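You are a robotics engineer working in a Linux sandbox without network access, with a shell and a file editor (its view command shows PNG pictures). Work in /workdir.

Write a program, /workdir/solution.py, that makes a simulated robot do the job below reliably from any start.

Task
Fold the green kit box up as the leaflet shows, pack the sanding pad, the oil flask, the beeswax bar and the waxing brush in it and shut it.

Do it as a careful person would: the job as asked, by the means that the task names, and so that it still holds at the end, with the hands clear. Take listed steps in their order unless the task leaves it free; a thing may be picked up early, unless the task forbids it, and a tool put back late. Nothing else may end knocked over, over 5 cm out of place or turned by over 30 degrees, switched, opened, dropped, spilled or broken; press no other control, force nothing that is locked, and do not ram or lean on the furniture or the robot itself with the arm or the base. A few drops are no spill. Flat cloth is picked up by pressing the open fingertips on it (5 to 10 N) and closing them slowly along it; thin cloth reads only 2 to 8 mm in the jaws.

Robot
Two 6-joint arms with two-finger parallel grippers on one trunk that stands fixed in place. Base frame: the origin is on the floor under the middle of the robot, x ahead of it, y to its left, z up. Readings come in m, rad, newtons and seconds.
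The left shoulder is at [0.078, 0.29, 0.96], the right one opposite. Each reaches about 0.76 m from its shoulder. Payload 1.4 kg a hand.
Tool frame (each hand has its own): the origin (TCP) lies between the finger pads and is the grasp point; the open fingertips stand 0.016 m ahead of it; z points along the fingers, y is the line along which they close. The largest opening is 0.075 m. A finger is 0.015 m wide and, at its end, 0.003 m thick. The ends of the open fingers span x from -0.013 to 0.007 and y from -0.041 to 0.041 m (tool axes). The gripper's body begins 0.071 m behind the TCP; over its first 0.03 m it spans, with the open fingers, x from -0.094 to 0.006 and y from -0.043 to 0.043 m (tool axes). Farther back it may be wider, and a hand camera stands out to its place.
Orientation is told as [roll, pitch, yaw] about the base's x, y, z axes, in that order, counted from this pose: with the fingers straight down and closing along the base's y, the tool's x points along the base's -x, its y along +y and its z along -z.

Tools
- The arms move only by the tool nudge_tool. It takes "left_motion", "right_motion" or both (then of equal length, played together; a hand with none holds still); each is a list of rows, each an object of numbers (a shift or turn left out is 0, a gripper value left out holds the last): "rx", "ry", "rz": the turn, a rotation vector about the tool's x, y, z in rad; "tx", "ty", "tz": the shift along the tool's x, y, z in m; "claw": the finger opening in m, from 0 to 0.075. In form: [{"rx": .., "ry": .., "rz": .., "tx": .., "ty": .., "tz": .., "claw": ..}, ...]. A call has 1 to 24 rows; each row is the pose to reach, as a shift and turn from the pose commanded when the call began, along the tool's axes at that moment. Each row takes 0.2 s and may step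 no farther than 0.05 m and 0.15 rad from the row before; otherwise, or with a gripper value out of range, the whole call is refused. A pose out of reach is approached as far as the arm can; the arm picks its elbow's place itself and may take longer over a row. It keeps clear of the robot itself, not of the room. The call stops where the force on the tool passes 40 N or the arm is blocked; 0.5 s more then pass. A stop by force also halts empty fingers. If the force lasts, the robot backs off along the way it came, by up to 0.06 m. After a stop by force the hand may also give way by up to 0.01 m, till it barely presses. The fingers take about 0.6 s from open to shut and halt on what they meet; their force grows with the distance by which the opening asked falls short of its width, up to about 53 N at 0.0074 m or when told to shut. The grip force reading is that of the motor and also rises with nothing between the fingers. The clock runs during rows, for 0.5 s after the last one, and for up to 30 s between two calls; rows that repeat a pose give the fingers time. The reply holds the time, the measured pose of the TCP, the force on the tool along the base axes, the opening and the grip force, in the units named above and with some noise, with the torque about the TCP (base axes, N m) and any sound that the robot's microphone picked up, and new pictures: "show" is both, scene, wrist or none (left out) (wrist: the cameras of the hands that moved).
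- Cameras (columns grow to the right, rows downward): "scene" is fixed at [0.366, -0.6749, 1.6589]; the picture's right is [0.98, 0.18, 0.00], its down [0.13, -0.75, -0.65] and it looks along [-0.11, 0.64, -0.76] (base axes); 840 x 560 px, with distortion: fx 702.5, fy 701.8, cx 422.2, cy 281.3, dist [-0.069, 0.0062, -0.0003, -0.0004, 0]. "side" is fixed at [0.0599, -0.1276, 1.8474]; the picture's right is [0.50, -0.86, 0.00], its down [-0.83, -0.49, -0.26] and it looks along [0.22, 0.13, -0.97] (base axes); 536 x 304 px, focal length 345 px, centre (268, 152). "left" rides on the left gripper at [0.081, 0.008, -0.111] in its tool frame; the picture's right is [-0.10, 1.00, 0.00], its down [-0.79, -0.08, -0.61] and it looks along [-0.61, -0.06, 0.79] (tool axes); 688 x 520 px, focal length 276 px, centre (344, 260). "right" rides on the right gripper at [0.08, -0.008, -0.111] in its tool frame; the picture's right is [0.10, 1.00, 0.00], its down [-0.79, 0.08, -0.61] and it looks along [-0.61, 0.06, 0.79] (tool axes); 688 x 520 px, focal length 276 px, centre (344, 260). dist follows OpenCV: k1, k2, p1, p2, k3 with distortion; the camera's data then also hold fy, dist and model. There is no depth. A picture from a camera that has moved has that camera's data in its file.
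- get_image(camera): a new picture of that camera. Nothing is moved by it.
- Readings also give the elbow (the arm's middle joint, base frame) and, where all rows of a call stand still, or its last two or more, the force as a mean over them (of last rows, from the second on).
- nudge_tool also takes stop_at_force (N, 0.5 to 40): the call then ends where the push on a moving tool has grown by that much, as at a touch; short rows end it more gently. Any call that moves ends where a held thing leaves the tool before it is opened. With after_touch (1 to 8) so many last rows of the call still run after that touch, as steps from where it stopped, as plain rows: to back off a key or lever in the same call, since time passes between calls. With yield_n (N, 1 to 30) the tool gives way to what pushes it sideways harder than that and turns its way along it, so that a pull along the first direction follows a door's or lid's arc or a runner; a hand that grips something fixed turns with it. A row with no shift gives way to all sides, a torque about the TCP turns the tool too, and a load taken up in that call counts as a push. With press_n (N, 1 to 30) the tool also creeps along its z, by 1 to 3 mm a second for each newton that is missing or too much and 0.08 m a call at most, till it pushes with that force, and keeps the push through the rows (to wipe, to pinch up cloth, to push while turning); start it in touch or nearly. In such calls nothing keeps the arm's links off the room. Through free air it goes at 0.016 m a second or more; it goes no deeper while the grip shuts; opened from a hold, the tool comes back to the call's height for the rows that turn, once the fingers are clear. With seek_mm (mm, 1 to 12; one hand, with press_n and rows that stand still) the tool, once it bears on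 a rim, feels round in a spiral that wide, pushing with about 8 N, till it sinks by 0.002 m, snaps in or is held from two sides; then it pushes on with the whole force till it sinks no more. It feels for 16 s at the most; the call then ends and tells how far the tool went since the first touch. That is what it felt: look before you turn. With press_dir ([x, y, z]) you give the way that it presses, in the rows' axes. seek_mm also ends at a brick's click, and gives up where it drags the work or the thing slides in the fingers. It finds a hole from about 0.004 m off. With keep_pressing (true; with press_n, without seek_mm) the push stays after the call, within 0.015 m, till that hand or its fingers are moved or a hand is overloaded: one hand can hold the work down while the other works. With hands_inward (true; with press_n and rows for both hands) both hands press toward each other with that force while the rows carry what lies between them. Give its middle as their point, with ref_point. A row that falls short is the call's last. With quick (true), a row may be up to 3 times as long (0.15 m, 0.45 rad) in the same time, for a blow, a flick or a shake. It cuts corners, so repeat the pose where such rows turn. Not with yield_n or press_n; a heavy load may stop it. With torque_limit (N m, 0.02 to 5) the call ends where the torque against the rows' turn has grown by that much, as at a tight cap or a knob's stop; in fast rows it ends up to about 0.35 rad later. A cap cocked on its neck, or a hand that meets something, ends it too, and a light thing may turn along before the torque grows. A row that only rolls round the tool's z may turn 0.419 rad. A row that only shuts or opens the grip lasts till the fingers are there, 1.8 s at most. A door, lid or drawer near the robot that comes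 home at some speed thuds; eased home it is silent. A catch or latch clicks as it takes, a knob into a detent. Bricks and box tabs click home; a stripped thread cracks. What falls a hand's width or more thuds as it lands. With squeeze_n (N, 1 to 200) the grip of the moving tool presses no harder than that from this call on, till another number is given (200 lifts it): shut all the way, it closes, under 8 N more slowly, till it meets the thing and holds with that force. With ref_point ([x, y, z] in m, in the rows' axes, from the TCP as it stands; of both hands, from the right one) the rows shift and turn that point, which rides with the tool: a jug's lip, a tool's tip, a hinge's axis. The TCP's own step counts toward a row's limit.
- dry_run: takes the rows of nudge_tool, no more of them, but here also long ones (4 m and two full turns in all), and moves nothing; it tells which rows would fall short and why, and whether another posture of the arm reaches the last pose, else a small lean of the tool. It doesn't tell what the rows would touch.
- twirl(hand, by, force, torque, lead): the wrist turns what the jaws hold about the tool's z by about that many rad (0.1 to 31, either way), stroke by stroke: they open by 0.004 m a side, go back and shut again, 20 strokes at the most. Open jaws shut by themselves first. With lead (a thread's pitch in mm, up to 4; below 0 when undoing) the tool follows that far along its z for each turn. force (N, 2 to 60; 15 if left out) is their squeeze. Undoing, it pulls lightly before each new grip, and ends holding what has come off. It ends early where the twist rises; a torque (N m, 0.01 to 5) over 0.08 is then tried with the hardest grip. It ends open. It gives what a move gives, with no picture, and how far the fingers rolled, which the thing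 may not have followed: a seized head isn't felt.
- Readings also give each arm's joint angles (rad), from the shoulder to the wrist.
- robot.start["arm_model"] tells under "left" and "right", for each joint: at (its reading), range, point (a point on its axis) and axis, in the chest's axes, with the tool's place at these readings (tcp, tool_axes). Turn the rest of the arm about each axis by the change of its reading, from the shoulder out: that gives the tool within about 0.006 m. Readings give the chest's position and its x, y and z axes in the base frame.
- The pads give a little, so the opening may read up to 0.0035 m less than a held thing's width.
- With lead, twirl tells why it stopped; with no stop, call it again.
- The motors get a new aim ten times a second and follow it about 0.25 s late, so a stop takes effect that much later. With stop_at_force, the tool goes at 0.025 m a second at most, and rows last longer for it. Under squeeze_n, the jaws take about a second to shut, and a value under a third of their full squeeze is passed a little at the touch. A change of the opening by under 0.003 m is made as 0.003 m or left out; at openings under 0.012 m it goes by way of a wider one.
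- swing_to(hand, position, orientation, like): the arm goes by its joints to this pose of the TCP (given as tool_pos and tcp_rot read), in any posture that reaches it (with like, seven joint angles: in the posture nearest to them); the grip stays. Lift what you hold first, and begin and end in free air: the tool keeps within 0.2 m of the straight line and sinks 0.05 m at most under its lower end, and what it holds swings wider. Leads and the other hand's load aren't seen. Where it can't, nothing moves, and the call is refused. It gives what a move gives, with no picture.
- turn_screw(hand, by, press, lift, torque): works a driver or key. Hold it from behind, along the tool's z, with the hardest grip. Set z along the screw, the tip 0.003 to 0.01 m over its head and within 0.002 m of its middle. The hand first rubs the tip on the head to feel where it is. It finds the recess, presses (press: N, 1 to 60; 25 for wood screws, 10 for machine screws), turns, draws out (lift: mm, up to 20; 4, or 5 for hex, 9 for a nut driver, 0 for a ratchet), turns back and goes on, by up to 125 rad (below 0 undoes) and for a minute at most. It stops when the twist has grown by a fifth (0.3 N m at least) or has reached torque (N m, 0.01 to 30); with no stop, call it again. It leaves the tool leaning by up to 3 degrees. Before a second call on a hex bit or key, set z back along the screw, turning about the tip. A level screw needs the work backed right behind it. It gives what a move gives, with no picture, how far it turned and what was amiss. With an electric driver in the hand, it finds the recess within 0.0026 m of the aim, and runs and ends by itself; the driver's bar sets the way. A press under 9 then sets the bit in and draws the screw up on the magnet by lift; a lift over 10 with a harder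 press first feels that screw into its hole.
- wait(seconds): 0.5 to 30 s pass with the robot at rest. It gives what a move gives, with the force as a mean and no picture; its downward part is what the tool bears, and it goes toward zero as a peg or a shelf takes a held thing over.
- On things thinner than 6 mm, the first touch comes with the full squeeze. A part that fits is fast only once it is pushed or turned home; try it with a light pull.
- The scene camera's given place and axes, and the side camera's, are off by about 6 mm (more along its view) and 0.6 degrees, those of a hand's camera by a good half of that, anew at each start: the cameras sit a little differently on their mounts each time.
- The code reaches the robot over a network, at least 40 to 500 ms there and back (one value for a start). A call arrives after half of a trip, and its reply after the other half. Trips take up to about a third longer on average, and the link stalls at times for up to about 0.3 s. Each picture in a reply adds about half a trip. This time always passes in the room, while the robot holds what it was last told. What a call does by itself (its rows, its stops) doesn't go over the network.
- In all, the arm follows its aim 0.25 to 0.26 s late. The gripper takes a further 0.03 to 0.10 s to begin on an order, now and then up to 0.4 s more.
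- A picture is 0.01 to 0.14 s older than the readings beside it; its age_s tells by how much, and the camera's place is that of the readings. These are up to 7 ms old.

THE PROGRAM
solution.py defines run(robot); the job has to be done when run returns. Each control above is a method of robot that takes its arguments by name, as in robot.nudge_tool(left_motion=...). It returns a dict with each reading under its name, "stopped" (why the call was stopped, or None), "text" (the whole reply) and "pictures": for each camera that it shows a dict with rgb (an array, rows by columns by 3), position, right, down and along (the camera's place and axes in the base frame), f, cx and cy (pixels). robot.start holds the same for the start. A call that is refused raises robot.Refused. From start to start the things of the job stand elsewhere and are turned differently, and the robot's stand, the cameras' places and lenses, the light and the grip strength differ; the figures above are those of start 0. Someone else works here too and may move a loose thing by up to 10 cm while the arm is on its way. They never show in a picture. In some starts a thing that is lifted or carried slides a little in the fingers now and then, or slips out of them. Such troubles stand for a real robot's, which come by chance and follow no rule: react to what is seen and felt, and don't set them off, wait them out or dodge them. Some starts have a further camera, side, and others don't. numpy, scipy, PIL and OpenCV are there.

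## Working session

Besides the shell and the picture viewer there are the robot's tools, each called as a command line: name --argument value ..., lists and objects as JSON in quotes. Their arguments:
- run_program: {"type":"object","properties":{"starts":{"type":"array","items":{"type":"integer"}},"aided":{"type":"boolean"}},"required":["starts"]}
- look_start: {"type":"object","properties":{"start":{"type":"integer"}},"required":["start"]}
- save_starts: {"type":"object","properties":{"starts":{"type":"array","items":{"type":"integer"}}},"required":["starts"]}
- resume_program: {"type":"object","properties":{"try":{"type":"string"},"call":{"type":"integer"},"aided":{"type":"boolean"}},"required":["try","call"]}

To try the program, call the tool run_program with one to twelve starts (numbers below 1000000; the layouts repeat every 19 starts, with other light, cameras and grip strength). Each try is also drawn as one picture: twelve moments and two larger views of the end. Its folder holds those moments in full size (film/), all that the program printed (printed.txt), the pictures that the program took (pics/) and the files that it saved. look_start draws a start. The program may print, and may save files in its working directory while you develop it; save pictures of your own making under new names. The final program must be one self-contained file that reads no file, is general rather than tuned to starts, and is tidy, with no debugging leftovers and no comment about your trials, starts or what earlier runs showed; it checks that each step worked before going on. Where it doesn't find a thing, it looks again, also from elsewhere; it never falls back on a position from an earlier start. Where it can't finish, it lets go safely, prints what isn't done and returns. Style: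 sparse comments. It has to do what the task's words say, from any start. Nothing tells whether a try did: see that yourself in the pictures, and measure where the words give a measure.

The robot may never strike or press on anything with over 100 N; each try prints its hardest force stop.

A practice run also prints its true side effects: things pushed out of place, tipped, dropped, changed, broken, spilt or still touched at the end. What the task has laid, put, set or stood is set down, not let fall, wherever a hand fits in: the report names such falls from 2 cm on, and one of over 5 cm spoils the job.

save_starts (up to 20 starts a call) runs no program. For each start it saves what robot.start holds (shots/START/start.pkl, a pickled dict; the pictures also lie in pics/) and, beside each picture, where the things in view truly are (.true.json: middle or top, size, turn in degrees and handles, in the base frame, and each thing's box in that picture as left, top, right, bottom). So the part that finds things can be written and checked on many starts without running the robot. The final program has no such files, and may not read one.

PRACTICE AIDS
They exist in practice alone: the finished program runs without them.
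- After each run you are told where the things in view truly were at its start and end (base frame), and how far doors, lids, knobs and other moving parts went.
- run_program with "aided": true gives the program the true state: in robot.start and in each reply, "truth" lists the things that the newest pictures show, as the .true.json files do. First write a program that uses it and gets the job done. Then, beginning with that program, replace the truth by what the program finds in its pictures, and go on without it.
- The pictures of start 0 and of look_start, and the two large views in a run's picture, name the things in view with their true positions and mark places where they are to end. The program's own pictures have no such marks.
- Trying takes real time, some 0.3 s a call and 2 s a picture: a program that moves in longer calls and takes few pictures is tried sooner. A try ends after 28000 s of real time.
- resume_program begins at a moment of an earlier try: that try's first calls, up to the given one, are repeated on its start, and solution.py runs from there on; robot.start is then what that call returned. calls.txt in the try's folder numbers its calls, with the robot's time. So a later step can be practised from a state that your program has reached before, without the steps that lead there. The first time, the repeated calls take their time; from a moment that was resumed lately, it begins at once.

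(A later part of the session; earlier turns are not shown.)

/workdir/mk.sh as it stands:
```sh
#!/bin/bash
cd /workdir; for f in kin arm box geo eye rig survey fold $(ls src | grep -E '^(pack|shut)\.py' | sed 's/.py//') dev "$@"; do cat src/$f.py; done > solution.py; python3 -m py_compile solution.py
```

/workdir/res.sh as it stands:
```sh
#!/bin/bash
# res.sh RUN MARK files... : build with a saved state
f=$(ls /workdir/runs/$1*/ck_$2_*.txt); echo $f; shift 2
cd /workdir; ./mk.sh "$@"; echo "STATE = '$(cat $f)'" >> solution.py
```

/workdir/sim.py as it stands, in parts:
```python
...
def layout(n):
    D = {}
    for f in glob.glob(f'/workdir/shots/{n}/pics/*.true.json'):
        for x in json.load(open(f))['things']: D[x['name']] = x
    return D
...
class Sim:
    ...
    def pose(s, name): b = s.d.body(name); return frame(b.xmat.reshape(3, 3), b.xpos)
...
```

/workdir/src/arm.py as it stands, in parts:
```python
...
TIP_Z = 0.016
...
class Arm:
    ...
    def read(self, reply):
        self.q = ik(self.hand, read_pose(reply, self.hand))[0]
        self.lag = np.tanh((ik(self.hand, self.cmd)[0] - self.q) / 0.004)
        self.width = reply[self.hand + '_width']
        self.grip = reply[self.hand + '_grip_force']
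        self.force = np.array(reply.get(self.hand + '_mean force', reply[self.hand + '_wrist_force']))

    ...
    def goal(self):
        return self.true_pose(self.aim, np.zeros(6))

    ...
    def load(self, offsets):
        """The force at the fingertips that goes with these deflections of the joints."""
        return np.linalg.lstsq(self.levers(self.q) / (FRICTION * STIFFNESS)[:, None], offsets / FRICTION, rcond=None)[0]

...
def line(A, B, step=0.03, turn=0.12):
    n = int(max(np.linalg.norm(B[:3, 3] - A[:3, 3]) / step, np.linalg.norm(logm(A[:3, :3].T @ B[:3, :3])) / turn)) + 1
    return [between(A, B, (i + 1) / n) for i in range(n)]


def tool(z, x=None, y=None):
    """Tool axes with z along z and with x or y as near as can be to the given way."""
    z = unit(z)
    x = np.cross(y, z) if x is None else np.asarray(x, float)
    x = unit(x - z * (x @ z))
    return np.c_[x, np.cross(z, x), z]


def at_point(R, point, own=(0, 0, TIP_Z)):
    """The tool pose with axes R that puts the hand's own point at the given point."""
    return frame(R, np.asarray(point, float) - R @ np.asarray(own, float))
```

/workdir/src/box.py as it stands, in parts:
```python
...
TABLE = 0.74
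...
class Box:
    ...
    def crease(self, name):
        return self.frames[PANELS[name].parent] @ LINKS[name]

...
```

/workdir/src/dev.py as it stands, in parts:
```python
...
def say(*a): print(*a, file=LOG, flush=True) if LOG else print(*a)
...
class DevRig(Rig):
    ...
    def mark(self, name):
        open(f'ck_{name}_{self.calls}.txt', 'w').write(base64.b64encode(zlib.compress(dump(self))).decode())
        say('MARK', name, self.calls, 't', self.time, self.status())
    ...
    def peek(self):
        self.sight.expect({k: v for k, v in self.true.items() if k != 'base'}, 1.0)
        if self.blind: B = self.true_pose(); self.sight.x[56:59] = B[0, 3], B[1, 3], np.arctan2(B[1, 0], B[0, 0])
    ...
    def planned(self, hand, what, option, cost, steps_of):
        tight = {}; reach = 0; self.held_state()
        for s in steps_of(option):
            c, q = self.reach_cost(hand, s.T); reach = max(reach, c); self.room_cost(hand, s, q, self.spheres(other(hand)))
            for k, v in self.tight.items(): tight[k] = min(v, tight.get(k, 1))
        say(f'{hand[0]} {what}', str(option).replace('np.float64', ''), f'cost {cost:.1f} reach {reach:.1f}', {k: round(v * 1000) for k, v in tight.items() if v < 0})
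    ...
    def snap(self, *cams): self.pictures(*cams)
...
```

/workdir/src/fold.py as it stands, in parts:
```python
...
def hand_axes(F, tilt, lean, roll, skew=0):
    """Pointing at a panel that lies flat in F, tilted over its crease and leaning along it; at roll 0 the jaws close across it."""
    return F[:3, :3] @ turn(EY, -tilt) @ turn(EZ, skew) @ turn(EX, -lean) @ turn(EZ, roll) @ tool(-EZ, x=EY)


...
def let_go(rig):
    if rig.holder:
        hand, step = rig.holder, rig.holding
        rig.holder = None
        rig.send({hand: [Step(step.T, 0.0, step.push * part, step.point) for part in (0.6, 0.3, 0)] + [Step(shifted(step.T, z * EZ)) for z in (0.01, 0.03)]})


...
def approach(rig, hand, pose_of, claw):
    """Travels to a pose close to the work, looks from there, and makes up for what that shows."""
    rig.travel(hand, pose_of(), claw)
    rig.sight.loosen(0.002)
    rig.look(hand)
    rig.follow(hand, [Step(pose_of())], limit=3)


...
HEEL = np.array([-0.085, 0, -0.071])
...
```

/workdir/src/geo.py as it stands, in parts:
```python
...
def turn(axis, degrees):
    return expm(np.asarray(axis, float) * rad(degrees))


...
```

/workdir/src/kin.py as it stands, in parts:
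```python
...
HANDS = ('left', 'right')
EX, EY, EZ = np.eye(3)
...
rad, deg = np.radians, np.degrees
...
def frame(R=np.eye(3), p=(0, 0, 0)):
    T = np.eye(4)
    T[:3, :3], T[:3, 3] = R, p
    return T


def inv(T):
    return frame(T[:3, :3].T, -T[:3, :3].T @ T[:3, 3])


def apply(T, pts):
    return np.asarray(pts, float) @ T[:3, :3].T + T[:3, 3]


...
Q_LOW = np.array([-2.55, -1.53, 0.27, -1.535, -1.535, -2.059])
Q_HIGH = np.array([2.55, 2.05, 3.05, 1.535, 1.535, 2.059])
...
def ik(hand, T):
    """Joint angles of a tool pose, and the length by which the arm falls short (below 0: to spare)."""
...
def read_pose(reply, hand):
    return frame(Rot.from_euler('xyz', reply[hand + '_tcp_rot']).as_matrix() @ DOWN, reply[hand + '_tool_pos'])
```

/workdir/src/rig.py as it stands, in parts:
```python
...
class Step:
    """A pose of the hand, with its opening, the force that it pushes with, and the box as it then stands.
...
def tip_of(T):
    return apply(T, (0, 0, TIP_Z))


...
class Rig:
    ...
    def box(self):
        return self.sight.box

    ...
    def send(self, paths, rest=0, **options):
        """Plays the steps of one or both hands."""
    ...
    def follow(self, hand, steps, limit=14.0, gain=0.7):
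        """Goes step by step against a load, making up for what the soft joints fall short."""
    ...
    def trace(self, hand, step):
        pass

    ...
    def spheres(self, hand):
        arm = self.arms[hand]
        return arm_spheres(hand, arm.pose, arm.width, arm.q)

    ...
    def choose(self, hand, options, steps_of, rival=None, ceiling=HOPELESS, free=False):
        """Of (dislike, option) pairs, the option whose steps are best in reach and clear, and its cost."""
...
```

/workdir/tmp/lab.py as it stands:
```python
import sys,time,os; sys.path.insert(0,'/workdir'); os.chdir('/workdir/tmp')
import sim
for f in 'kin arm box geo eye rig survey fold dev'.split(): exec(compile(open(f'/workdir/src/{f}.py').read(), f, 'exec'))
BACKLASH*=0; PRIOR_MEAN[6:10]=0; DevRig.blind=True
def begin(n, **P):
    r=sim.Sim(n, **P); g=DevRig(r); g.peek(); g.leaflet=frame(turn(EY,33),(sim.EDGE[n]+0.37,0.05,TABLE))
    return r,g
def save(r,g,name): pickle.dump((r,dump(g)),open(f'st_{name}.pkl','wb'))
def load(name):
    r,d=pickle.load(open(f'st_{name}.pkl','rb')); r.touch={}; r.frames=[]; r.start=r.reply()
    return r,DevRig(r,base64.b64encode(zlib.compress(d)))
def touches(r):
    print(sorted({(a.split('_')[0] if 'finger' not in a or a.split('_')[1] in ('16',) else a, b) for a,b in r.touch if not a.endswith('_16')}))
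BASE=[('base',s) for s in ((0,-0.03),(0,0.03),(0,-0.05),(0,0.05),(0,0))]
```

```bash
cd /workdir && tail -5 runs/028*/calls.txt; grep -n "wt=" runs/022_start12/log.txt | cut -c1-170 | head -24; cat > src/p2.py <<'EOF'
def play(g):
    h='left'; b='right'; arm=g.arms[h]; H=g.box.crease('front wall')
    g.peek(); arm.bias=np.zeros(6)
    R=tool(-EZ,y=H[:3,0]*np.sign(H[:3,0]@arm.pose[:3,1]))
    p=apply(inv(H),tip_of(arm.pose))
    def at(z): return at_point(R,apply(H,(-0.004,p[1],z)))
    g.send({h:[Step(P,0.0125) for P in line(arm.pose,at(0.022),0.005,0.05)]},rest=2,squeeze_n=200); g.trace(h,Step(at(0.022)))
    let_go(g)
    def press(o,z=0.0,force=0.0):
        along,lean,tilt,roll=o
        R=hand_axes(H,tilt,lean,roll)
        return Step(at_point(R,apply(H,(-0.0045,along,0.060+z)),(0.002,0,TIP_Z)),0.0,-force*EZ)
    options=[((lean/40)**2+(tilt/12)**2,(along,lean,tilt,roll)) for along,lean,tilt,roll in product((0.075,-0.075,0.06,-0.06),(0,15,-15,25,-25,35,-35,45,-45),(0,10,20,-10),(90,270))]
    o,c=g.choose(b,options,lambda o:[press(o,0,18)],g.spheres(h),300)
    g.planned(b,'press',o,c,lambda o:[press(o,0,18)])
    approach(g,b,lambda:press(o,0.012).T,0.0)
    for f in (3,6,10,14,18,22):
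        g.send({b:[press(o,0,f)]},rest=1); g.trace(b,press(o))
    g.snap(b,h)
    g.send({h:[Step(at(0.022),0.0)]},rest=2); g.trace(h,Step(at(0.022)))
    g.send({h:[Step(at(0.022),0.03)]},rest=2); g.trace(h,Step(at(0.022)))
    g.send({b:[press(o,0,f) for f in (15,8,0)]+[press(o,0.02)]}); g.trace(b,press(o))
    g.mark('seated')
EOF
./res.sh 023_start15 tray p1 p2
```

```text
333 528.5 s nudge_tool
334 530.1 s nudge_tool
335 530.4 s get_image
336 532.9 s nudge_tool
337 533.9 s swing_to
143:   186 l wt:13 iw:13 err [ 0.7  3.4 -2.5] load [-0.7 -3.1 -9.4] w 46/61 g 8 wt=10 iw=18 ls=73 lfe=84 rs=73 rfe=82 | 0.418 0.146 175
153:   203 l wt:14 iw:14 err [ 1.   3.7 -2.9] load [-0.7 -3.2 -8.7] w 47/63 g 9 wt=10 iw=19 ls=73 lfe=84 rs=73 rfe=82 | 0.418 0.146 175
164:   222 l wt:16 iw:16 err [ 0.3  0.2 -3. ] load [-1.3 -2.8 -6.9] w 48/59 g 9 wt=6 iw=27 ls=76 lfe=84 rs=73 rfe=82 | 0.418 0.146 175
165:   224 l wt:26 iw:26 err [0.7 0.6 0.4] load [-0.  -2.5 -9.9] w 38/59 g 9 wt=10 iw=46 ls=77 lfe=88 rs=73 rfe=82 | 0.418 0.146 175
175:   238 l fw:8 wt:10 iw:10 err [-0.9  0.4  0.4] load [ 0.1 -1.3  1. ] w 0/0 g 45 fw=5 wt=4 iw=25 ls=76 lfe=84 rs=73 rfe=82 | 0.419 0.146 175
176:   239 l fw:16 wt:11 iw:11 err [-0.6 -1.3  0. ] load [ 0.4 -1.3  1. ] w 0/0 g 46 fw=10 wt=6 iw=30 ls=76 lfe=84 rs=73 rfe=82 | 0.419 0.146 175
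177:   240 l fw:23 wt:12 iw:12 err [-0.5 -1.3 -1.4] load [ 0.2 -1.3  1.6] w 0/0 g 45 fw=13 wt=8 iw=32 ls=76 lfe=84 rs=73 rfe=82 | 0.419 0.146 175
178:   241 l fw:28 wt:14 iw:14 err [-0.8 -0.8 -1. ] load [ 0.4 -1.4  1.4] w 0/0 g 45 fw=19 wt=9 iw=35 ls=76 lfe=84 rs=73 rfe=82 | 0.419 0.146 175
179:   242 l fw:33 wt:17 err [-0.9  2.  -1. ] load [ 0.8 -2.   2.1] w 0/0 g 45 fw=22 wt=11 iw=40 ls=76 lfe=84 rs=73 rfe=82 | 0.419 0.146 175
180:   243 l fw:38 wt:19 err [0.2 2.1 0.4] load [ 0.9 -2.4  1.9] w 0/0 g 45 fw=30 wt=11 iw=41 ls=76 lfe=84 rs=73 rfe=82 | 0.419 0.146 175
181:   244 l fw:43 wt:22 iw:22 err [-0.  -0.9  2.4] load [ 0.8 -2.1  1.2] w 0/0 g 45 fw=39 wt=12 iw=41 ls=76 lfe=84 rs=73 rfe=82 | 0.419 0.146 175
182:   245 l fw:48 wt:24 iw:24 err [ 0.8 -1.1  2.7] load [ 0.8 -2.   0.5] w 0/0 g 46 fw=47 wt=11 iw=40 ls=76 lfe=84 rs=73 rfe=82 | 0.419 0.146 175
183:   246 l fw:53 wt:27 iw:27 err [ 1.4 -0.7  0.8] load [ 0.4 -1.8  0.4] w 0/0 g 45 fw=57 wt=9 iw=36 ls=76 lfe=84 rs=73 rfe=82 | 0.419 0.146 175
184:   247 l fw:57 wt:29 iw:29 err [1.2 2.5 1.3] load [ 0.2 -2.9 -1.1] w 13/13 g 0 fw=64 wt=9 iw=35 ls=76 lfe=84 rs=73 rfe=82 | 0.419 0.146 175
185:   248 l fw:62 wt:32 iw:32 err [-1.1 -1.3  2. ] load [ 0.7 -2.7 -2.7] w 37/37 g 0 fw=73 wt=9 iw=35 ls=76 lfe=84 rs=73 rfe=84 | 0.419 0.146 175
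186:   249 l fw:67 wt:34 iw:34 err [-0.9 -3.3  3.2] load [ 0.5 -2.  -3.5] w 60/60 g 1 fw=81 wt=9 iw=35 ls=76 lfe=87 rs=73 rfe=86 | 0.419 0.146 175
187:   250 l fw:72 wt:36 iw:36 err [-0.4 -7.8  0.6] load [-0.3 -1.1 -3.6] w 47/47 g 0 fw=91 wt=9 iw=35 ls=76 lfe=93 rs=73 rfe=95 | 0.419 0.146 175
188:   251 l fw:78 wt:36 iw:36 err [-0.5 -7.   1.1] load [-0.5 -2.3 -2.8] w 50/50 g 0 fw=95 wt=10 iw=36 ls=75 lfe=110 rs=73 rfe=106 | 0.419 0.146 175
189:   252 l fw:84 wt:36 iw:36 err [-0.6 -7.8  2.2] load [-0.4 -3.2 -2.1] w 55/55 g 0 fw=97 wt=13 iw=40 ls=74 lfe=120 rs=72 rfe=116 | 0.419 0.146 175
190:   253 l fw:90 wt:36 iw:36 err [-0.8 -6.1  5.9] load [ 0.7 -6.1 -3.5] w 60/60 g 2 fw=100 wt=11 iw=40 ls=69 lfe=127 rs=71 rfe=131 | 0.419 0.146 175
191:   254 l fw:90 wt:36 iw:36 err [-1.4 -6.6  4. ] load [ 0.4 -5.8 -3.7] w 60/60 g 2 fw=101 wt=10 iw=39 ls=68 lfe=131 rs=70 rfe=138 | 0.419 0.146 175
192:   255 l fw:90 wt:41 iw:41 err [-1.6 -5.9  5.4] load [ 0.7 -6.2 -6. ] w 60/60 g 2 fw=104 wt=11 iw=40 ls=67 lfe=140 rs=69 rfe=145 | 0.419 0.146 175
193:   256 l fw:90 wt:47 iw:47 err [-0.5 -9.1  3.3] load [ 0.3 -4.4 -5.6] w 57/56 g 1 fw=108 wt=17 iw=45 ls=63 lfe=150 rs=63 rfe=150 | 0.419 0.146 175
194:   257 l fw:90 wt:53 iw:53 err [ -0.3 -11.3   4.9] load [ 0.1 -4.  -6.2] w 50/50 g 1 fw=110 wt=25 iw=46 ls=60 lfe=150 rs=60 rfe=150 | 0.419 0.146 175
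/workdir/runs/023_start15/ck_tray_327.txt
```

resume_program --try "023_start15" --call 327 --aided true

```text
start 15: the program crashed; ended at 525 s after 4 calls; force stops 0; side effects: care box front is still touched; care box inner is still touched; picture: runs/029_start15/film.png
truly, at the start (base frame, m): green kit box middle [0.437, 0.067, 0.741], turned 166.0 degrees; sanding pad middle [0.413, -0.312, 0.749], turned 79.0 degrees; green kit box inside top [0.437, 0.066, 0.743], turned 166.0 degrees; oil flask middle [0.683, -0.333, 0.749], turned 162.0 degrees; beeswax bar middle [0.541, -0.334, 0.749], turned 72.0 degrees; waxing brush middle [0.314, -0.339, 0.749], turned -85.0 degrees; green kit box right back ear middle [0.298, -0.001, 0.741], turned to 0.0 degrees (shut 90.0, open 0.0); green kit box right lid wing middle [0.285, -0.1, 0.741], turned to 0.0 degrees (shut 90.0, open 0.0); green kit box right side middle [0.322, 0.096, 0.741], turned to 0.0 degrees (shut 90.0, open 0.0); green kit box lid flap middle [0.368, -0.211, 0.741], turned to 0.0 degrees (shut 90.0, open 0.0); green kit box back wall middle [0.413, -0.031, 0.741], turned to -0.0 degrees (shut 90.0, open 0.0); green kit box lid middle [0.39, -0.123, 0.741], turned to -0.0 degrees (shut 90.0, open 0.0); green kit box right front ear middle [0.347, 0.193, 0.741], turned to -0.0 degrees (shut 90.0, open 0.0); green kit box left lid wing middle [0.493, -0.152, 0.741], turned to 0.0 degrees (shut 90.0, open 0.0); green kit box left back ear middle [0.527, -0.058, 0.741], turned to 0.0 degrees (shut 90.0, open 0.0); green kit box front wall middle [0.461, 0.165, 0.741], turned to -0.0 degrees (shut 90.0, open 0.0)
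truly, at the end (base frame, m): green kit box middle [0.442, 0.067, 0.741], turned 166.0 degrees; sanding pad middle [0.413, -0.312, 0.749], turned 79.0 degrees; green kit box inside top [0.441, 0.065, 0.743], turned 166.0 degrees; oil flask middle [0.683, -0.333, 0.749], turned 162.0 degrees; beeswax bar middle [0.541, -0.334, 0.749], turned 72.0 degrees; waxing brush middle [0.314, -0.339, 0.749], turned -85.0 degrees; green kit box inner wall middle [0.458, 0.13, 0.773], turned to 121.3 degrees (shut 90.0, open 0.0); green kit box front wall middle [0.46, 0.139, 0.768], turned to 90.4 degrees (shut 90.0, open 0.0); green kit box wall top middle [0.46, 0.136, 0.797], turned to 50.6 degrees (shut 90.0, open 0.0); green kit box right front ear middle [0.398, 0.151, 0.769], turned to 89.9 degrees (shut 90.0, open 0.0); green kit box right side middle [0.352, 0.09, 0.768], turned to 87.6 degrees (shut 90.0, open 0.0); green kit box left side middle [0.531, 0.044, 0.768], turned to 87.6 degrees (shut 90.0, open 0.0); green kit box back wall middle [0.417, -0.03, 0.742], turned to 0.2 degrees (shut 90.0, open 0.0); green kit box right back ear middle [0.323, -0.005, 0.768], turned to -8.4 degrees (shut 90.0, open 0.0); green kit box left back ear middle [0.506, -0.053, 0.768], turned to -0.0 degrees (shut 90.0, open 0.0); green kit box lid middle [0.393, -0.123, 0.742], turned to -0.3 degrees (shut 90.0, open 0.0)
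truly, parts that move: green kit box right back ear turns from 90 (shut) to 0 (open) degrees: 0 at the start, -8.4 to 0 on the way, -8.4 at the end; green kit box right lid wing turns from 90 (shut) to 0 (open) degrees: 0 at the start, 0 to 0 on the way, 0 at the end; green kit box right side turns from 90 (shut) to 0 (open) degrees: 0 at the start, 0 to 87.6 on the way, 87.6 at the end; green kit box lid flap turns from 90 (shut) to 0 (open) degrees: 0 at the start, 0 to 0 on the way, 0 at the end; green kit box back wall turns from 90 (shut) to 0 (open) degrees: -0 at the start, -0 to 0.3 on the way, 0.2 at the end; green kit box lid turns from 90 (shut) to 0 (open) degrees: -0 at the start, -0.3 to -0 on the way, -0.3 at the end; green kit box right front ear turns from 90 (shut) to 0 (open) degrees: -0 at the start, -0 to 89.9 on the way, 89.9 at the end; green kit box left lid wing turns from 90 (shut) to 0 (open) degrees: 0 at the start, 0 to 0 on the way, 0 at the end
Traceback (most recent call last):
  File "solution.py", line 1336, in run
    try: play(g)
         ~~~~^^^
  File "solution.py", line 1389, in play
    approach(g,b,lambda:press(o,0.012).T,0.0)
    ~~~~~~~~^^^^^^^^^^^^^^^^^^^^^^^^^^^^^^^^^
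  File "solution.py", line 1048, in approach
    rig.travel(hand, pose_of(), claw)
    ~~~~~~~~~~^^^^^^^^^^^^^^^^^^^^^^^
  File "solution.py", line 886, in travel
    self.send({hand: best[1] + [Step(P, claw) for P in best[2] + [T]]})
    ~~~~~~~~~^^^^^^^^^^^^^^^^^^^^^^^^^^^^^^^^^^^^^^^^^^^^^^^^^^^^^^^^^^
  File "solution.py", line 754, in send
    self.reset(hand)
    ~~~~~~~~~~^^^^^^
  File "solution.py", line 760, in reset
    self.note(self.robot.swing_to(hand=hand, position=list(map(float, target[0])), orientation=list(map(float, target[1])), like=self.reply[hand + '_joint angles']))
              ~~~~~~~~~~~~~~~~~~~^^^^^^^^^^^^^^^^^^^^^^^^^^^^^^^^^^^^^^^^^^^^^^^^^^^^^^^^^^^^^^^^^^^^^^^^^^^^^^^^^^^^^^^^^^^^^^^^^^^^^^^^^^^^^^^^^^^^^^^^^^^^^^^^^^^
  File "solution.py", line 1252, in swing_to
    r = self.robot.swing_to(**k); self.g.seen(r); h = k['hand']; say('  SWING', h, r['stopped'])
Refused: it found no way there; nothing moved
```

```bash
cd /workdir && cat runs/029*/log.txt | cut -c1-260
```

```text
   328 l  err [-0.2 -0.3 -1.6] load [ 0.1 -0.5  0.3] w 13/-1 g 5 fw=90 wt=50 iw=122 ls=87 lfe=90 rs=88 rfe=90 rbe=-8 | 0.442 0.067 165
r press (0.075, 45, 20, 90) cost 46.6 reach 0.0 {'arm': -21}
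END 330 524.2 fw=90 wt=51 iw=121 ls=88 lfe=90 rs=88 rfe=90 rbe=-8 | 0.442 0.067 166
```

```bash
cd /workdir && cat > tmp/rec.py <<'EOF'
import sys,pickle,glob
exec(open('/workdir/src/kin.py').read())
np.set_printoptions(precision=1,suppress=True,linewidth=170)
rec,_=pickle.load(open(glob.glob(f'/workdir/runs/{sys.argv[1]}*/record.pkl')[0],'rb'))
a,b=int(sys.argv[2]),int(sys.argv[3])
for r in rec:
    if a<=r['call']<=b:
        for h,rows in r['rows'].items():
            T=read_pose(r['reply'],h); C=rows[-1][0]
            print(r['call'],h,len(rows),'pos',T[:3,3]*1000,'cmd-pos',(C[:3,3]-T[:3,3])*1000,'dq',deg(ik(h,C)[0]-ik(h,T)[0]),'F',r['reply'][h+'_wrist_force'],r['reply']['stopped'])
        if len(sys.argv)>4: print('   ',[l for l in r['reply']['text'].split('\n') if not l.startswith(('left_','right_','time','chest'))])
EOF
python3 tmp/rec.py 029 328 330 x | cut -c1-420; python3 tmp/rec.py 028 333 337 x| cut -c1-420; grep -n "STOP" runs/023_start15/log.txt
```

```text
328 left 5 pos [461.9 136.6 780.4] cmd-pos [1.5 1.1 4.3] dq [ 0.7 -1.   0.9 -0.6  1.5  0.8] F [6.4, -2.6, 1.5] None
    ["left joints allow a turn about the tool's z of: [2.269, -1.92]", 'stops so far: 4']
329 right 6 pos [427.8  30.3 779.9] cmd-pos [10.6  4.2 12.8] dq [ 0.1 -1.6  0.1 -1.8  1.4  0.5] F [-1.2, -0.6, -3.0] None
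    ["right joints allow a turn about the tool's z of: [1.92, -2.094]", 'stops so far: 4']
330 right 16 pos [426.2  65.4 794.7] cmd-pos [-52.9  84.2  23. ] dq [ 27.1  12.3 -20.    9.5  56.4 -10.5] F [-2.0, -1.5, 0.1] None
    ['right hand out of reach, approached as far as the arm can: row 6 (row 6: the arm would meet the other arm; short by 0.004 m and 0.035 rad)', "right joints allow a turn about the tool's z of: [2.094, -2.094]", 'stops so far: 4']
333 left 2 pos [455.3 141.6 779. ] cmd-pos [-24.1  14.7 -88.3] dq [ 0.6  9.9  3.6 -8.  -0.3  0.4] F [-2.9, -0.4, 33.3] None
    ["left joints allow a turn about the tool's z of: [2.269, -1.92]", 'stops so far: 4']
334 left 2 pos [458.9 138.1 786. ] cmd-pos [ -33.8   20.8 -110.4] dq [ 0.7 12.2  5.1 -9.9 -0.7  0.2] F [0.6, -0.2, 8.5] None
    ["left joints allow a turn about the tool's z of: [2.269, -1.92]", 'stops so far: 4']
336 left 5 pos [472.3 141.8 848.2] cmd-pos [ -6.4  -4.2 -54.1] dq [  0.6   1.9   9.  -10.6   3.9   0.2] F [-4.8, 3.4, -9.5] None
    ["left joints allow a turn about the tool's z of: [2.269, -1.92]", 'stops so far: 4']
```

```bash
cd /workdir && cat > src/p2.py <<'EOF'
def play(g):
    h='left'; arm=g.arms[h]; H=g.box.crease('front wall')
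    g.peek(); arm.bias=np.zeros(6)
    side=np.sign(H[:3,0]@arm.pose[:3,1])
    p=apply(inv(H),tip_of(arm.pose))
    def at(beta,depth,w,claw,inward=4.0,down=0.0):
        R=H[:3,:3]@turn(EY,-beta)@tool(-EZ,y=EX*side)
        own=(0.002,side*w/2,TIP_Z)
        return Step(at_point(R,apply(H,(0.0015,p[1],0.053-depth)),own),claw,-inward*H[:3,0]-down*EZ,own)
    def width(beta,depth): return depth*np.sin(rad(max(0,-beta)))+0.0088
    D=0.018
    for b,d in ((-10,0.03),(-20,0.026),(-30,0.022),(-40,D),(-40,D)):
        w=width(b,d)+0.006
        s=at(b,d,w,w); g.send({h:[s]},squeeze_n=200); g.trace(h,s)
    g.snap(h)
    s=at(-40,D,width(-40,D),0.0,6); g.send({h:[s]},squeeze_n=30); g.trace(h,s)
    for b in (-32,-24,-16,-8,0,8):
        s=at(b,D,arm.width,None,6,3); g.send({h:[s]}); g.trace(h,s)
    g.snap(h)
    s=at(0,D,0.009,0.03,0); g.send({h:[s]},rest=2,squeeze_n=200); g.trace(h,s)
    g.mark('seated')
EOF
./res.sh 023_start15 tray p1 p2
```

```text
/workdir/runs/023_start15/ck_tray_327.txt
```

resume_program --try "023_start15" --call 327 --aided true

```text
start 15: the program ran to its end; ended at 537 s after 15 calls; force stops 0; side effects: care box is still touched; care box inner is still touched; picture: runs/030_start15/film.png
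truly, at the start (base frame, m): green kit box middle [0.437, 0.067, 0.741], turned 166.0 degrees; sanding pad middle [0.413, -0.312, 0.749], turned 79.0 degrees; green kit box inside top [0.437, 0.066, 0.743], turned 166.0 degrees; oil flask middle [0.683, -0.333, 0.749], turned 162.0 degrees; beeswax bar middle [0.541, -0.334, 0.749], turned 72.0 degrees; waxing brush middle [0.314, -0.339, 0.749], turned -85.0 degrees; green kit box right back ear middle [0.298, -0.001, 0.741], turned to 0.0 degrees (shut 90.0, open 0.0); green kit box right lid wing middle [0.285, -0.1, 0.741], turned to 0.0 degrees (shut 90.0, open 0.0); green kit box right side middle [0.322, 0.096, 0.741], turned to 0.0 degrees (shut 90.0, open 0.0); green kit box lid flap middle [0.368, -0.211, 0.741], turned to 0.0 degrees (shut 90.0, open 0.0); green kit box back wall middle [0.413, -0.031, 0.741], turned to -0.0 degrees (shut 90.0, open 0.0); green kit box lid middle [0.39, -0.123, 0.741], turned to -0.0 degrees (shut 90.0, open 0.0); green kit box right front ear middle [0.347, 0.193, 0.741], turned to -0.0 degrees (shut 90.0, open 0.0); green kit box left lid wing middle [0.493, -0.152, 0.741], turned to 0.0 degrees (shut 90.0, open 0.0); green kit box left back ear middle [0.527, -0.058, 0.741], turned to 0.0 degrees (shut 90.0, open 0.0); green kit box front wall middle [0.461, 0.165, 0.741], turned to -0.0 degrees (shut 90.0, open 0.0)
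truly, at the end (base frame, m): green kit box middle [0.442, 0.067, 0.741], turned 165.0 degrees; sanding pad middle [0.413, -0.312, 0.749], turned 79.0 degrees; green kit box inside top [0.441, 0.065, 0.743], turned 165.0 degrees; oil flask middle [0.683, -0.333, 0.749], turned 162.0 degrees; beeswax bar middle [0.541, -0.334, 0.749], turned 72.0 degrees; waxing brush middle [0.314, -0.339, 0.749], turned -85.0 degrees; green kit box inner wall middle [0.456, 0.121, 0.778], turned to 103.7 degrees (shut 90.0, open 0.0); green kit box wall top middle [0.46, 0.138, 0.797], turned to 43.0 degrees (shut 90.0, open 0.0); green kit box front wall middle [0.461, 0.139, 0.768], turned to 88.7 degrees (shut 90.0, open 0.0); green kit box back wall middle [0.417, -0.03, 0.742], turned to 0.3 degrees (shut 90.0, open 0.0); green kit box right front ear middle [0.398, 0.152, 0.77], turned to 89.4 degrees (shut 90.0, open 0.0); green kit box right side middle [0.351, 0.09, 0.768], turned to 85.9 degrees (shut 90.0, open 0.0); green kit box left side middle [0.532, 0.044, 0.768], turned to 85.9 degrees (shut 90.0, open 0.0); green kit box left back ear middle [0.507, -0.053, 0.768], turned to -0.0 degrees (shut 90.0, open 0.0); green kit box right back ear middle [0.322, -0.005, 0.768], turned to -8.4 degrees (shut 90.0, open 0.0); green kit box lid middle [0.393, -0.123, 0.742], turned to -0.3 degrees (shut 90.0, open 0.0)
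truly, parts that move: green kit box right back ear turns from 90 (shut) to 0 (open) degrees: 0 at the start, -8.4 to 0 on the way, -8.4 at the end; green kit box right lid wing turns from 90 (shut) to 0 (open) degrees: 0 at the start, 0 to 0 on the way, 0 at the end; green kit box right side turns from 90 (shut) to 0 (open) degrees: 0 at the start, 0 to 87.8 on the way, 85.9 at the end; green kit box lid flap turns from 90 (shut) to 0 (open) degrees: 0 at the start, 0 to 0 on the way, 0 at the end; green kit box back wall turns from 90 (shut) to 0 (open) degrees: -0 at the start, -0 to 0.5 on the way, 0.3 at the end; green kit box lid turns from 90 (shut) to 0 (open) degrees: -0 at the start, -0.3 to -0 on the way, -0.3 at the end; green kit box right front ear turns from 90 (shut) to 0 (open) degrees: -0 at the start, -0 to 90 on the way, 89.4 at the end; green kit box left lid wing turns from 90 (shut) to 0 (open) degrees: 0 at the start, 0 to 0 on the way, 0 at the end
```

```bash
cd /workdir && cat runs/030*/log.txt | cut -c1-200
```

```text
   328 l  err [-2.2  0.4 -3. ] load [ 0.2 -3.9  2.5] w 18/20 g 5 fw=90 wt=42 iw=120 ls=87 lfe=90 rs=87 rfe=90 rbe=-8 | 0.442 0.067 165
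   329 l  err [-3.6 -0.5 -6.6] load [ 0.7 -3.3  4.3] w 24/24 g 3 fw=89 wt=39 iw=114 ls=86 lfe=90 rs=86 rfe=90 rbe=-8 | 0.442 0.067 165
   330 l  err [ -3.1   0.1 -10.7] load [ 0.2 -2.6  5.8] w 24/26 g 4 fw=89 wt=38 iw=113 ls=86 lfe=90 rs=86 rfe=90 rbe=-8 | 0.442 0.067 165
   331 l  err [ -3.   -1.1 -13.7] load [ 0.9 -1.9  8. ] w 26/26 g 13 fw=89 wt=35 iw=112 ls=86 lfe=90 rs=86 rfe=90 rbe=-8 | 0.442 0.067 165
   332 l  err [ -3.   -1.1 -13.7] load [ 0.9 -1.9  8. ] w 26/26 g 13 fw=89 wt=35 iw=112 ls=86 lfe=90 rs=86 rfe=90 rbe=-8 | 0.442 0.067 165
   334 l  err [ -3.1  -2.7 -11.5] load [ 1.2 -2.8  8.7] w 26/0 g 26 fw=89 wt=35 iw=113 ls=86 lfe=90 rs=86 rfe=90 rbe=-8 | 0.442 0.067 165
   335 l  err [ -3.    1.4 -12.1] load [ 0.6 -4.5  4.1] w 22/-1 g 27 fw=90 wt=38 iw=116 ls=86 lfe=90 rs=86 rfe=90 rbe=-8 | 0.442 0.067 165
   336 l  err [ -3.    1.2 -10. ] load [ 0.7 -5.1  3.6] w 17/-1 g 26 fw=90 wt=42 iw=120 ls=87 lfe=90 rs=87 rfe=90 rbe=-8 | 0.442 0.067 165
   337 l  err [-2.6  0.8 -8.8] load [ 0.4 -5.7  3.4] w 14/-1 g 28 fw=90 wt=49 iw=121 ls=87 lfe=90 rs=87 rfe=90 rbe=-8 | 0.442 0.067 165
   338 l  err [-2.4  0.2 -8.7] load [ 0.  -6.3  2.6] w 10/-1 g 26 fw=90 wt=54 iw=122 ls=88 lfe=90 rs=88 rfe=90 rbe=-8 | 0.442 0.067 165
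   339 l  err [-2.6 -0.5 -8.2] load [ 0.4 -6.2 -0.6] w 8/-1 g 28 fw=90 wt=58 iw=121 ls=88 lfe=90 rs=88 rfe=90 rbe=-8 | 0.442 0.067 165
   340 l  err [-2.5 -1.  -7.6] load [ 0.8 -5.2 -0.6] w 10/-1 g 30 fw=90 wt=60 iw=120 ls=88 lfe=90 rs=88 rfe=90 rbe=-8 | 0.442 0.067 165
   342 l  err [-4.1 -6.8 -9.4] load [-0.2  0.9  4.3] w 30/30 g 0 fw=89 wt=43 iw=104 ls=86 lfe=90 rs=86 rfe=89 rbe=-8 | 0.442 0.067 165
MARK seated 342 t 536.6 fw=89 wt=43 iw=104 ls=86 lfe=90 rs=86 rfe=89 rbe=-8 | 0.442 0.067 165
END 342 536.6 fw=89 wt=43 iw=104 ls=86 lfe=90 rs=86 rfe=89 rbe=-8 | 0.442 0.067 165
```

```bash
cd /workdir && grep " l " runs/025_start15/log.txt | sed 's/rbe=-8//; s/| 0.44.*//' | cut -c1-160 | sed -n 12,36p; grep -n " l wt\|l  err\|lift the inner" runs/022_start15/log.txt | tail -12 | cut -c1-170
```

```text
   299 l fw:16 wt:14 iw:56 err [-2.   1.6 -2.1] load [ 3.6 -3.7  4. ] w 0/0 g 44 fw=16 wt=14 iw=52 ls=78 lfe=82 rs=76 rfe=86  
   300 l fw:22 wt:13 iw:55 err [-1.2  1.5 -3.6] load [ 3.5 -3.4  4.9] w 0/0 g 43 fw=21 wt=14 iw=53 ls=78 lfe=82 rs=76 rfe=86  
   301 l fw:30 wt:11 iw:53 err [-1.2  0.2 -2.7] load [ 3.3 -2.9  4.6] w 0/0 g 44 fw=29 wt=13 iw=53 ls=78 lfe=82 rs=76 rfe=86  
   302 l fw:38 wt:10 iw:52 err [ 0.3 -1.9  0.1] load [ 2.6 -2.2  4.9] w 0/0 g 44 fw=40 wt=11 iw=50 ls=78 lfe=82 rs=76 rfe=86  
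   303 l fw:47 wt:10 iw:52 err [ 0.9 -1.8  2.2] load [ 2.8 -2.   2.8] w 15/15 g 0 fw=53 wt=9 iw=45 ls=78 lfe=82 rs=76 rfe=86  
   304 l fw:56 wt:10 iw:52 err [ 1.1 -1.6  0.5] load [ 2.1 -1.3  2.3] w 30/30 g 0 fw=59 wt=10 iw=49 ls=78 lfe=82 rs=76 rfe=86  
   305 l fw:65 wt:10 iw:52 err [ 0.9 -0.6  0.4] load [ 1.5 -0.8  1.4] w 45/45 g 0 fw=67 wt=10 iw=49 ls=77 lfe=83 rs=76 rfe=86  
   306 l fw:74 wt:10 iw:52 err [ 0.5 -3.  -0.7] load [1.2 0.3 2.2] w 58/58 g 0 fw=76 wt=11 iw=50 ls=77 lfe=86 rs=76 rfe=86  
   307 l fw:75 wt:10 iw:60 err [ 0.6  1.5 -1.9] load [ 0.8  0.3 -0.1] w 46/46 g 1 fw=77 wt=12 iw=57 ls=76 lfe=86 rs=76 rfe=86  
   308 l fw:76 wt:11 iw:69 err [ 0.4  2.  -3. ] load [ 0.8  0.6 -1. ] w 49/48 g 1 fw=78 wt=12 iw=67 ls=76 lfe=86 rs=76 rfe=86  
   309 l fw:77 wt:11 iw:77 err [ 0.8  1.4 -3. ] load [ 1.1  0.5 -0.9] w 49/49 g 1 fw=79 wt=12 iw=77 ls=76 lfe=86 rs=76 rfe=86  
   310 l fw:79 wt:12 iw:86 err [ 0.5 -1.5  1.3] load [ 1.   0.8 -1.9] w 49/49 g 2 fw=84 wt=12 iw=77 ls=76 lfe=91 rs=76 rfe=93  
   311 l fw:80 wt:13 iw:93 err [ 0.3 -5.2  5.5] load [ 1.3  1.3 -3.3] w 46/47 g 1 fw=87 wt=11 iw=78 ls=77 lfe=96 rs=76 rfe=99  
   312 l fw:81 wt:14 iw:101 err [ 0.2 -7.6  8.5] load [ 1.1  2.  -5.4] w 44/42 g 7 fw=92 wt=8 iw=82 ls=78 lfe=102 rs=78 rfe=105  
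   313 l fw:83 wt:15 iw:108 err [ 0.2 -5.9 13.6] load [ 1.   2.2 -8.4] w 40/38 g 5 fw=93 wt=6 iw=84 ls=79 lfe=104 rs=79 rfe=107  
   314 l fw:84 wt:17 iw:115 err [ 0.5 -5.7 18.6] load [  1.9   2.4 -13.8] w 36/35 g 11 fw=93 wt=5 iw=86 ls=79 lfe=104 rs=79 rfe=106  
   315 l fw:85 wt:22 iw:118 err [ 0.4 -4.4 23. ] load [  2.1   2.3 -17.9] w 34/31 g 19 fw=93 wt=3 iw=90 ls=79 lfe=103 rs=80 rfe=106  
   316 l fw:87 wt:28 iw:121 err [ 0.6 -3.9 27.9] load [  2.2   1.3 -18.4] w 29/27 g 11 fw=93 wt=7 iw=88 ls=80 lfe=104 rs=81 rfe=107  
   317 l fw:88 wt:34 iw:124 err [ 0.5 -5.7 31. ] load [  2.5   1.4 -20.1] w 28/23 g 27 fw=92 wt=5 iw=92 ls=81 lfe=104 rs=82 rfe=106  
   318 l fw:89 wt:43 iw:123 err [ 0.4 -7.9 33.3] load [  2.3   2.3 -19.4] w 27/19 g 53 fw=92 wt=2 iw=99 ls=82 lfe=102 rs=82 rfe=105  
   319 l fw:90 wt:53 iw:123 err [  0.6 -10.3  35.2] load [  2.4   3.3 -18.6] w 26/16 g 49 fw=92 wt=4 iw=99 ls=83 lfe=102 rs=83 rfe=104  
211:l lift the inner wall ((0.012, 15, 0, 0, 50), None) cost -2.4 reach 0.0 {'arm': -2}
213:   269 l  err [-8.1  7.1 -8.3] load [ 0.7 -1.5  2.3] w 74/-1 g 0 ls=78 lfe=85 rs=76 rfe=87 rbe=-8 | 0.442 0.067 166
214:   270 l  err [-5.4 -0.3 -3.4] load [ 0.6 -1.1  3.2] w 74/-1 g 0 ls=78 lfe=85 rs=76 rfe=87 rbe=-8 | 0.442 0.067 166
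215:   271 l  err [-0.2 -2.6  0.2] load [ 0.5 -1.   2.9] w 74/-1 g 0 ls=78 lfe=85 rs=76 rfe=87 rbe=-8 | 0.442 0.067 166
216:   272 l  err [-3.9 -1.3 -0.8] load [ 1.  -3.7 -8.9] w 74/74 g 1 ls=78 lfe=85 rs=76 rfe=87 rbe=-8 | 0.442 0.067 166
217:   274 l  err [-3.7 -0.7 -1.1] load [ 1.  -3.8 -8.9] w 62/74 g 7 ls=78 lfe=85 rs=76 rfe=87 rbe=-8 | 0.442 0.067 166
218:   276 l wt:13 iw:13 err [ 0.5  2.4 -1.9] load [  0.5  -3.2 -10.9] w 52/63 g 10 wt=12 iw=14 ls=78 lfe=85 rs=76 rfe=87 rbe=-8 | 0.442 0.067 166
219:   278 l wt:25 iw:25 err [ 0.7  5.2 -2.8] load [  0.4  -3.4 -12.5] w 45/62 g 8 wt=9 iw=40 ls=78 lfe=82 rs=76 rfe=87 rbe=-8 | 0.442 0.067 166
225:   288 l  err [-8.9  3.3 -4.4] load [ 1.4 -1.   1.6] w 0/-1 g 41 iw=15 ls=78 lfe=82 rs=76 rfe=87 rbe=-8 | 0.442 0.067 166
226:   289 l  err [-2.   2.8 -1.4] load [ 0.9 -1.1  2.3] w 0/-1 g 41 iw=15 ls=78 lfe=82 rs=76 rfe=87 rbe=-8 | 0.442 0.067 166
227:   290 l  err [-2.1  1.1 -2.1] load [ 1.  -0.9  3. ] w 0/-1 g 41 iw=15 ls=78 lfe=82 rs=76 rfe=87 rbe=-8 | 0.442 0.067 166
228:   291 l wt:7 iw:7 err [-0.4  2.3 -2.2] load [ 0.7 -1.2  3.6] w 0/0 g 41 iw=15 ls=78 lfe=82 rs=76 rfe=87 rbe=-8 | 0.442 0.067 166
```

```bash
cd /workdir/tmp && cat > r1.py <<'EOF'
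exec(open('/workdir/tmp/lab.py').read())
for n in range(19):
    b=sim.layout(n)['green kit box']; box=Box(frame(turn(EZ,b['yaw']+180),(*b['centre'][:2],TABLE)))
    H=box.crease('front wall'); out=[]
    for hand in HANDS:
      for lean in (20,26):
        best=(-99,)
        for sgn,s in product((1,-1),np.arange(-0.078,0.0,0.01)):
            back=H[:3,1]*sgn
            R=tool(-EZ,x=-back)@turn(EY,lean)
            T=at_point(R,apply(H,(-0.0035,0,0.006))+s*back)
            q,short=ik(hand,T); m=min(deg(np.minimum(q-Q_LOW,Q_HIGH-q)).min(),-short*1000/2)
            if m>best[0]: best=(round(m),sgn,round(s*1000),round(short*1000),deg(q[3:]).round().astype(int).tolist())
        out.append(best if best[0]>-10 else '-')
    print(n,np.round(b['centre'][:2],2).tolist(),b['yaw'],*out)
EOF
python3 r1.py
```

```text
0 [0.37, 0.18] 178.0 (39, -1, -78, -168, [49, 2, -5]) (31, -1, -78, -145, [57, 2, -5]) - -
1 [0.39, 0.07] -161.0 (41, -1, -78, -151, [47, 14, -43]) (35, -1, -78, -134, [53, 17, -40]) - -
2 [0.37, 0.14] 163.0 (34, -1, -78, -139, [54, -1, 2]) (26, -1, -78, -117, [62, -1, 1]) - -
3 [0.44, 0.1] 171.0 (22, -1, -78, -71, [66, 3, -8]) (12, -1, -78, -49, [76, 4, -8]) - (-7, 1, -8, 14, [67, 24, -113])
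4 [0.44, 0.2] -167.0 (31, -1, -78, -119, [57, 6, -16]) (24, -1, -78, -98, [64, 7, -15]) - -
5 [0.35, 0.14] -154.0 (50, -1, -78, -219, [37, 13, -40]) (45, -1, -78, -201, [43, 16, -37]) - -
6 [0.44, 0.2] 144.0 (23, -1, -78, -68, [65, -10, 27]) (14, -1, -78, -47, [74, -12, 25]) - -
7 [0.39, 0.18] 151.0 (32, -1, -78, -122, [56, -6, 17]) (24, -1, -78, -101, [64, -8, 16]) - -
8 [0.35, 0.25] 162.0 (41, -1, -78, -174, [47, -7, 18]) (34, -1, -78, -153, [54, -8, 17]) - -
9 [0.39, 0.05] -176.0 (33, -1, -78, -120, [55, 10, -29]) (26, -1, -78, -99, [62, 12, -27]) (-7, 1, -8, -75, [35, 17, -125]) (-6, 1, -8, -87, [28, 22, -124])
10 [0.45, 0.1] 163.0 (17, -1, -78, -52, [71, 0, 0]) (6, -1, -78, -30, [82, 0, 0]) - -
11 [0.47, 0.14] -172.0 (23, -1, -78, -73, [65, 7, -19]) (14, -1, -78, -51, [74, 8, -17]) - -
12 [0.42, 0.14] 175.0 (30, -1, -78, -112, [58, 3, -7]) (21, -1, -78, -90, [67, 3, -7]) - -
13 [0.39, 0.24] 159.0 (33, -1, -78, -129, [55, -7, 20]) (26, -1, -78, -107, [62, -9, 18]) - -
14 [0.39, 0.13] -178.0 (36, -1, -78, -147, [52, 6, -16]) (29, -1, -78, -125, [59, 7, -15]) (-2, 1, -8, 3, [69, 18, -118]) (0, 1, -8, -7, [55, 23, -118])
15 [0.44, 0.07] 166.0 (18, -1, -78, -58, [69, 3, -8]) (8, -1, -78, -36, [80, 3, -7]) (-2, 1, -8, 4, [71, 19, -110]) (2, 1, -8, -3, [62, 25, -110])
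16 [0.34, 0.1] 163.0 (36, -1, -78, -151, [52, 2, -6]) (29, -1, -78, -129, [59, 3, -6]) (2, 1, -8, -3, [69, 20, -97]) (3, 1, -8, -5, [66, 26, -95])
17 [0.46, 0.05] -7.0 (-8, 1, -78, 16, [95, 10, -29]) - (7, 1, -78, -15, [79, -13, 39]) (-9, 1, -78, 4, [97, -16, 36])
18 [0.35, 0.14] -164.0 (46, -1, -78, -203, [42, 11, -31]) (40, -1, -78, -183, [48, 13, -29]) - -
```

```bash
cd /workdir && cat > src/p2.py <<'EOF'
def play(g):
    h='left'; arm=g.arms[h]; H=g.box.crease('front wall')
    g.peek(); arm.bias=np.zeros(6)
    back=-H[:3,1]*np.sign(H[:3,1]@arm.goal[:3,0])
    R=tool(-EZ,x=-back)@turn(EY,22)
    def at(z,claw,down=0.0,inward=2.0): return Step(at_point(R,apply(H,(-0.004,0,z))-0.066*back),claw,-down*EZ-inward*H[:3,0],HEEL)
    def depth(): return apply(inv(H),tip_of(arm.pose))[2]
    g.send({h:[Step(P,0.022) for P in line(arm.pose,at(0.02,0).T,0.01,0.06)]},rest=1,squeeze_n=200); g.trace(h,at(0.02,0))
    g.follow(h,[at(0.018,0.016),at(0.016,0.012)],limit=4)
    g.snap(h,'right','scene')
    for f in (4,8,11,14,17,20,23,26):
        s=at(depth(),None,f); g.send({h:[s]},rest=1); say('tip z',depth()); g.trace(h,s)
    g.snap(h,'right')
    s=at(depth(),0.0,24); g.send({h:[s]},rest=2); g.trace(h,s)
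    g.send({h:[at(depth(),0.03,f) for f in (24,24,16,8,0)]+[at(depth()+0.01,0.03)]},rest=1); g.trace(h,s)
    g.mark('seated')
EOF
./res.sh 023_start15 tray p1 p2
```

```text
/workdir/runs/023_start15/ck_tray_327.txt
```

resume_program --try "023_start15" --call 327 --aided true

```text
start 15: the program ran to its end; ended at 540 s after 19 calls; force stops 0; side effects: care box is still touched; picture: runs/031_start15/film.png
truly, at the start (base frame, m): green kit box middle [0.437, 0.067, 0.741], turned 166.0 degrees; sanding pad middle [0.413, -0.312, 0.749], turned 79.0 degrees; green kit box inside top [0.437, 0.066, 0.743], turned 166.0 degrees; oil flask middle [0.683, -0.333, 0.749], turned 162.0 degrees; beeswax bar middle [0.541, -0.334, 0.749], turned 72.0 degrees; waxing brush middle [0.314, -0.339, 0.749], turned -85.0 degrees; green kit box right back ear middle [0.298, -0.001, 0.741], turned to 0.0 degrees (shut 90.0, open 0.0); green kit box right lid wing middle [0.285, -0.1, 0.741], turned to 0.0 degrees (shut 90.0, open 0.0); green kit box right side middle [0.322, 0.096, 0.741], turned to 0.0 degrees (shut 90.0, open 0.0); green kit box lid flap middle [0.368, -0.211, 0.741], turned to 0.0 degrees (shut 90.0, open 0.0); green kit box back wall middle [0.413, -0.031, 0.741], turned to -0.0 degrees (shut 90.0, open 0.0); green kit box lid middle [0.39, -0.123, 0.741], turned to -0.0 degrees (shut 90.0, open 0.0); green kit box right front ear middle [0.347, 0.193, 0.741], turned to -0.0 degrees (shut 90.0, open 0.0); green kit box left lid wing middle [0.493, -0.152, 0.741], turned to 0.0 degrees (shut 90.0, open 0.0); green kit box left back ear middle [0.527, -0.058, 0.741], turned to 0.0 degrees (shut 90.0, open 0.0); green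 kit box front wall middle [0.461, 0.165, 0.741], turned to -0.0 degrees (shut 90.0, open 0.0)
truly, at the end (base frame, m): green kit box middle [0.442, 0.068, 0.741], turned 166.0 degrees; sanding pad middle [0.413, -0.312, 0.749], turned 79.0 degrees; green kit box inside top [0.441, 0.066, 0.743], turned 166.0 degrees; oil flask middle [0.683, -0.333, 0.749], turned 162.0 degrees; beeswax bar middle [0.541, -0.334, 0.749], turned 72.0 degrees; waxing brush middle [0.314, -0.339, 0.749], turned -85.0 degrees; green kit box right front ear middle [0.399, 0.152, 0.768], turned to 89.6 degrees (shut 90.0, open 0.0); green kit box back wall middle [0.417, -0.03, 0.742], turned to 0.2 degrees (shut 90.0, open 0.0); green kit box inner wall middle [0.458, 0.133, 0.769], turned to 94.6 degrees (shut 90.0, open 0.0); green kit box front wall middle [0.46, 0.14, 0.768], turned to 89.5 degrees (shut 90.0, open 0.0); green kit box wall top middle [0.459, 0.136, 0.795], turned to 84.6 degrees (shut 90.0, open 0.0); green kit box right side middle [0.353, 0.09, 0.768], turned to 89.0 degrees (shut 90.0, open 0.0); green kit box left side middle [0.531, 0.045, 0.768], turned to 89.0 degrees (shut 90.0, open 0.0); green kit box right back ear middle [0.324, -0.005, 0.768], turned to -8.4 degrees (shut 90.0, open 0.0); green kit box left back ear middle [0.506, -0.052, 0.768], turned to -0.0 degrees (shut 90.0, open 0.0); green kit box lid middle [0.393, -0.123, 0.742], turned to -0.2 degrees (shut 90.0, open 0.0)
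truly, parts that move: green kit box right back ear turns from 90 (shut) to 0 (open) degrees: 0 at the start, -8.4 to 0 on the way, -8.4 at the end; green kit box right lid wing turns from 90 (shut) to 0 (open) degrees: 0 at the start, 0 to 0 on the way, 0 at the end; green kit box right side turns from 90 (shut) to 0 (open) degrees: 0 at the start, 0 to 89 on the way, 89 at the end; green kit box lid flap turns from 90 (shut) to 0 (open) degrees: 0 at the start, 0 to 0 on the way, 0 at the end; green kit box back wall turns from 90 (shut) to 0 (open) degrees: -0 at the start, -0 to 0.3 on the way, 0.2 at the end; green kit box lid turns from 90 (shut) to 0 (open) degrees: -0 at the start, -0.3 to -0 on the way, -0.2 at the end; green kit box right front ear turns from 90 (shut) to 0 (open) degrees: -0 at the start, -0 to 90 on the way, 89.6 at the end; green kit box left lid wing turns from 90 (shut) to 0 (open) degrees: 0 at the start, 0 to 0 on the way, 0 at the end
```

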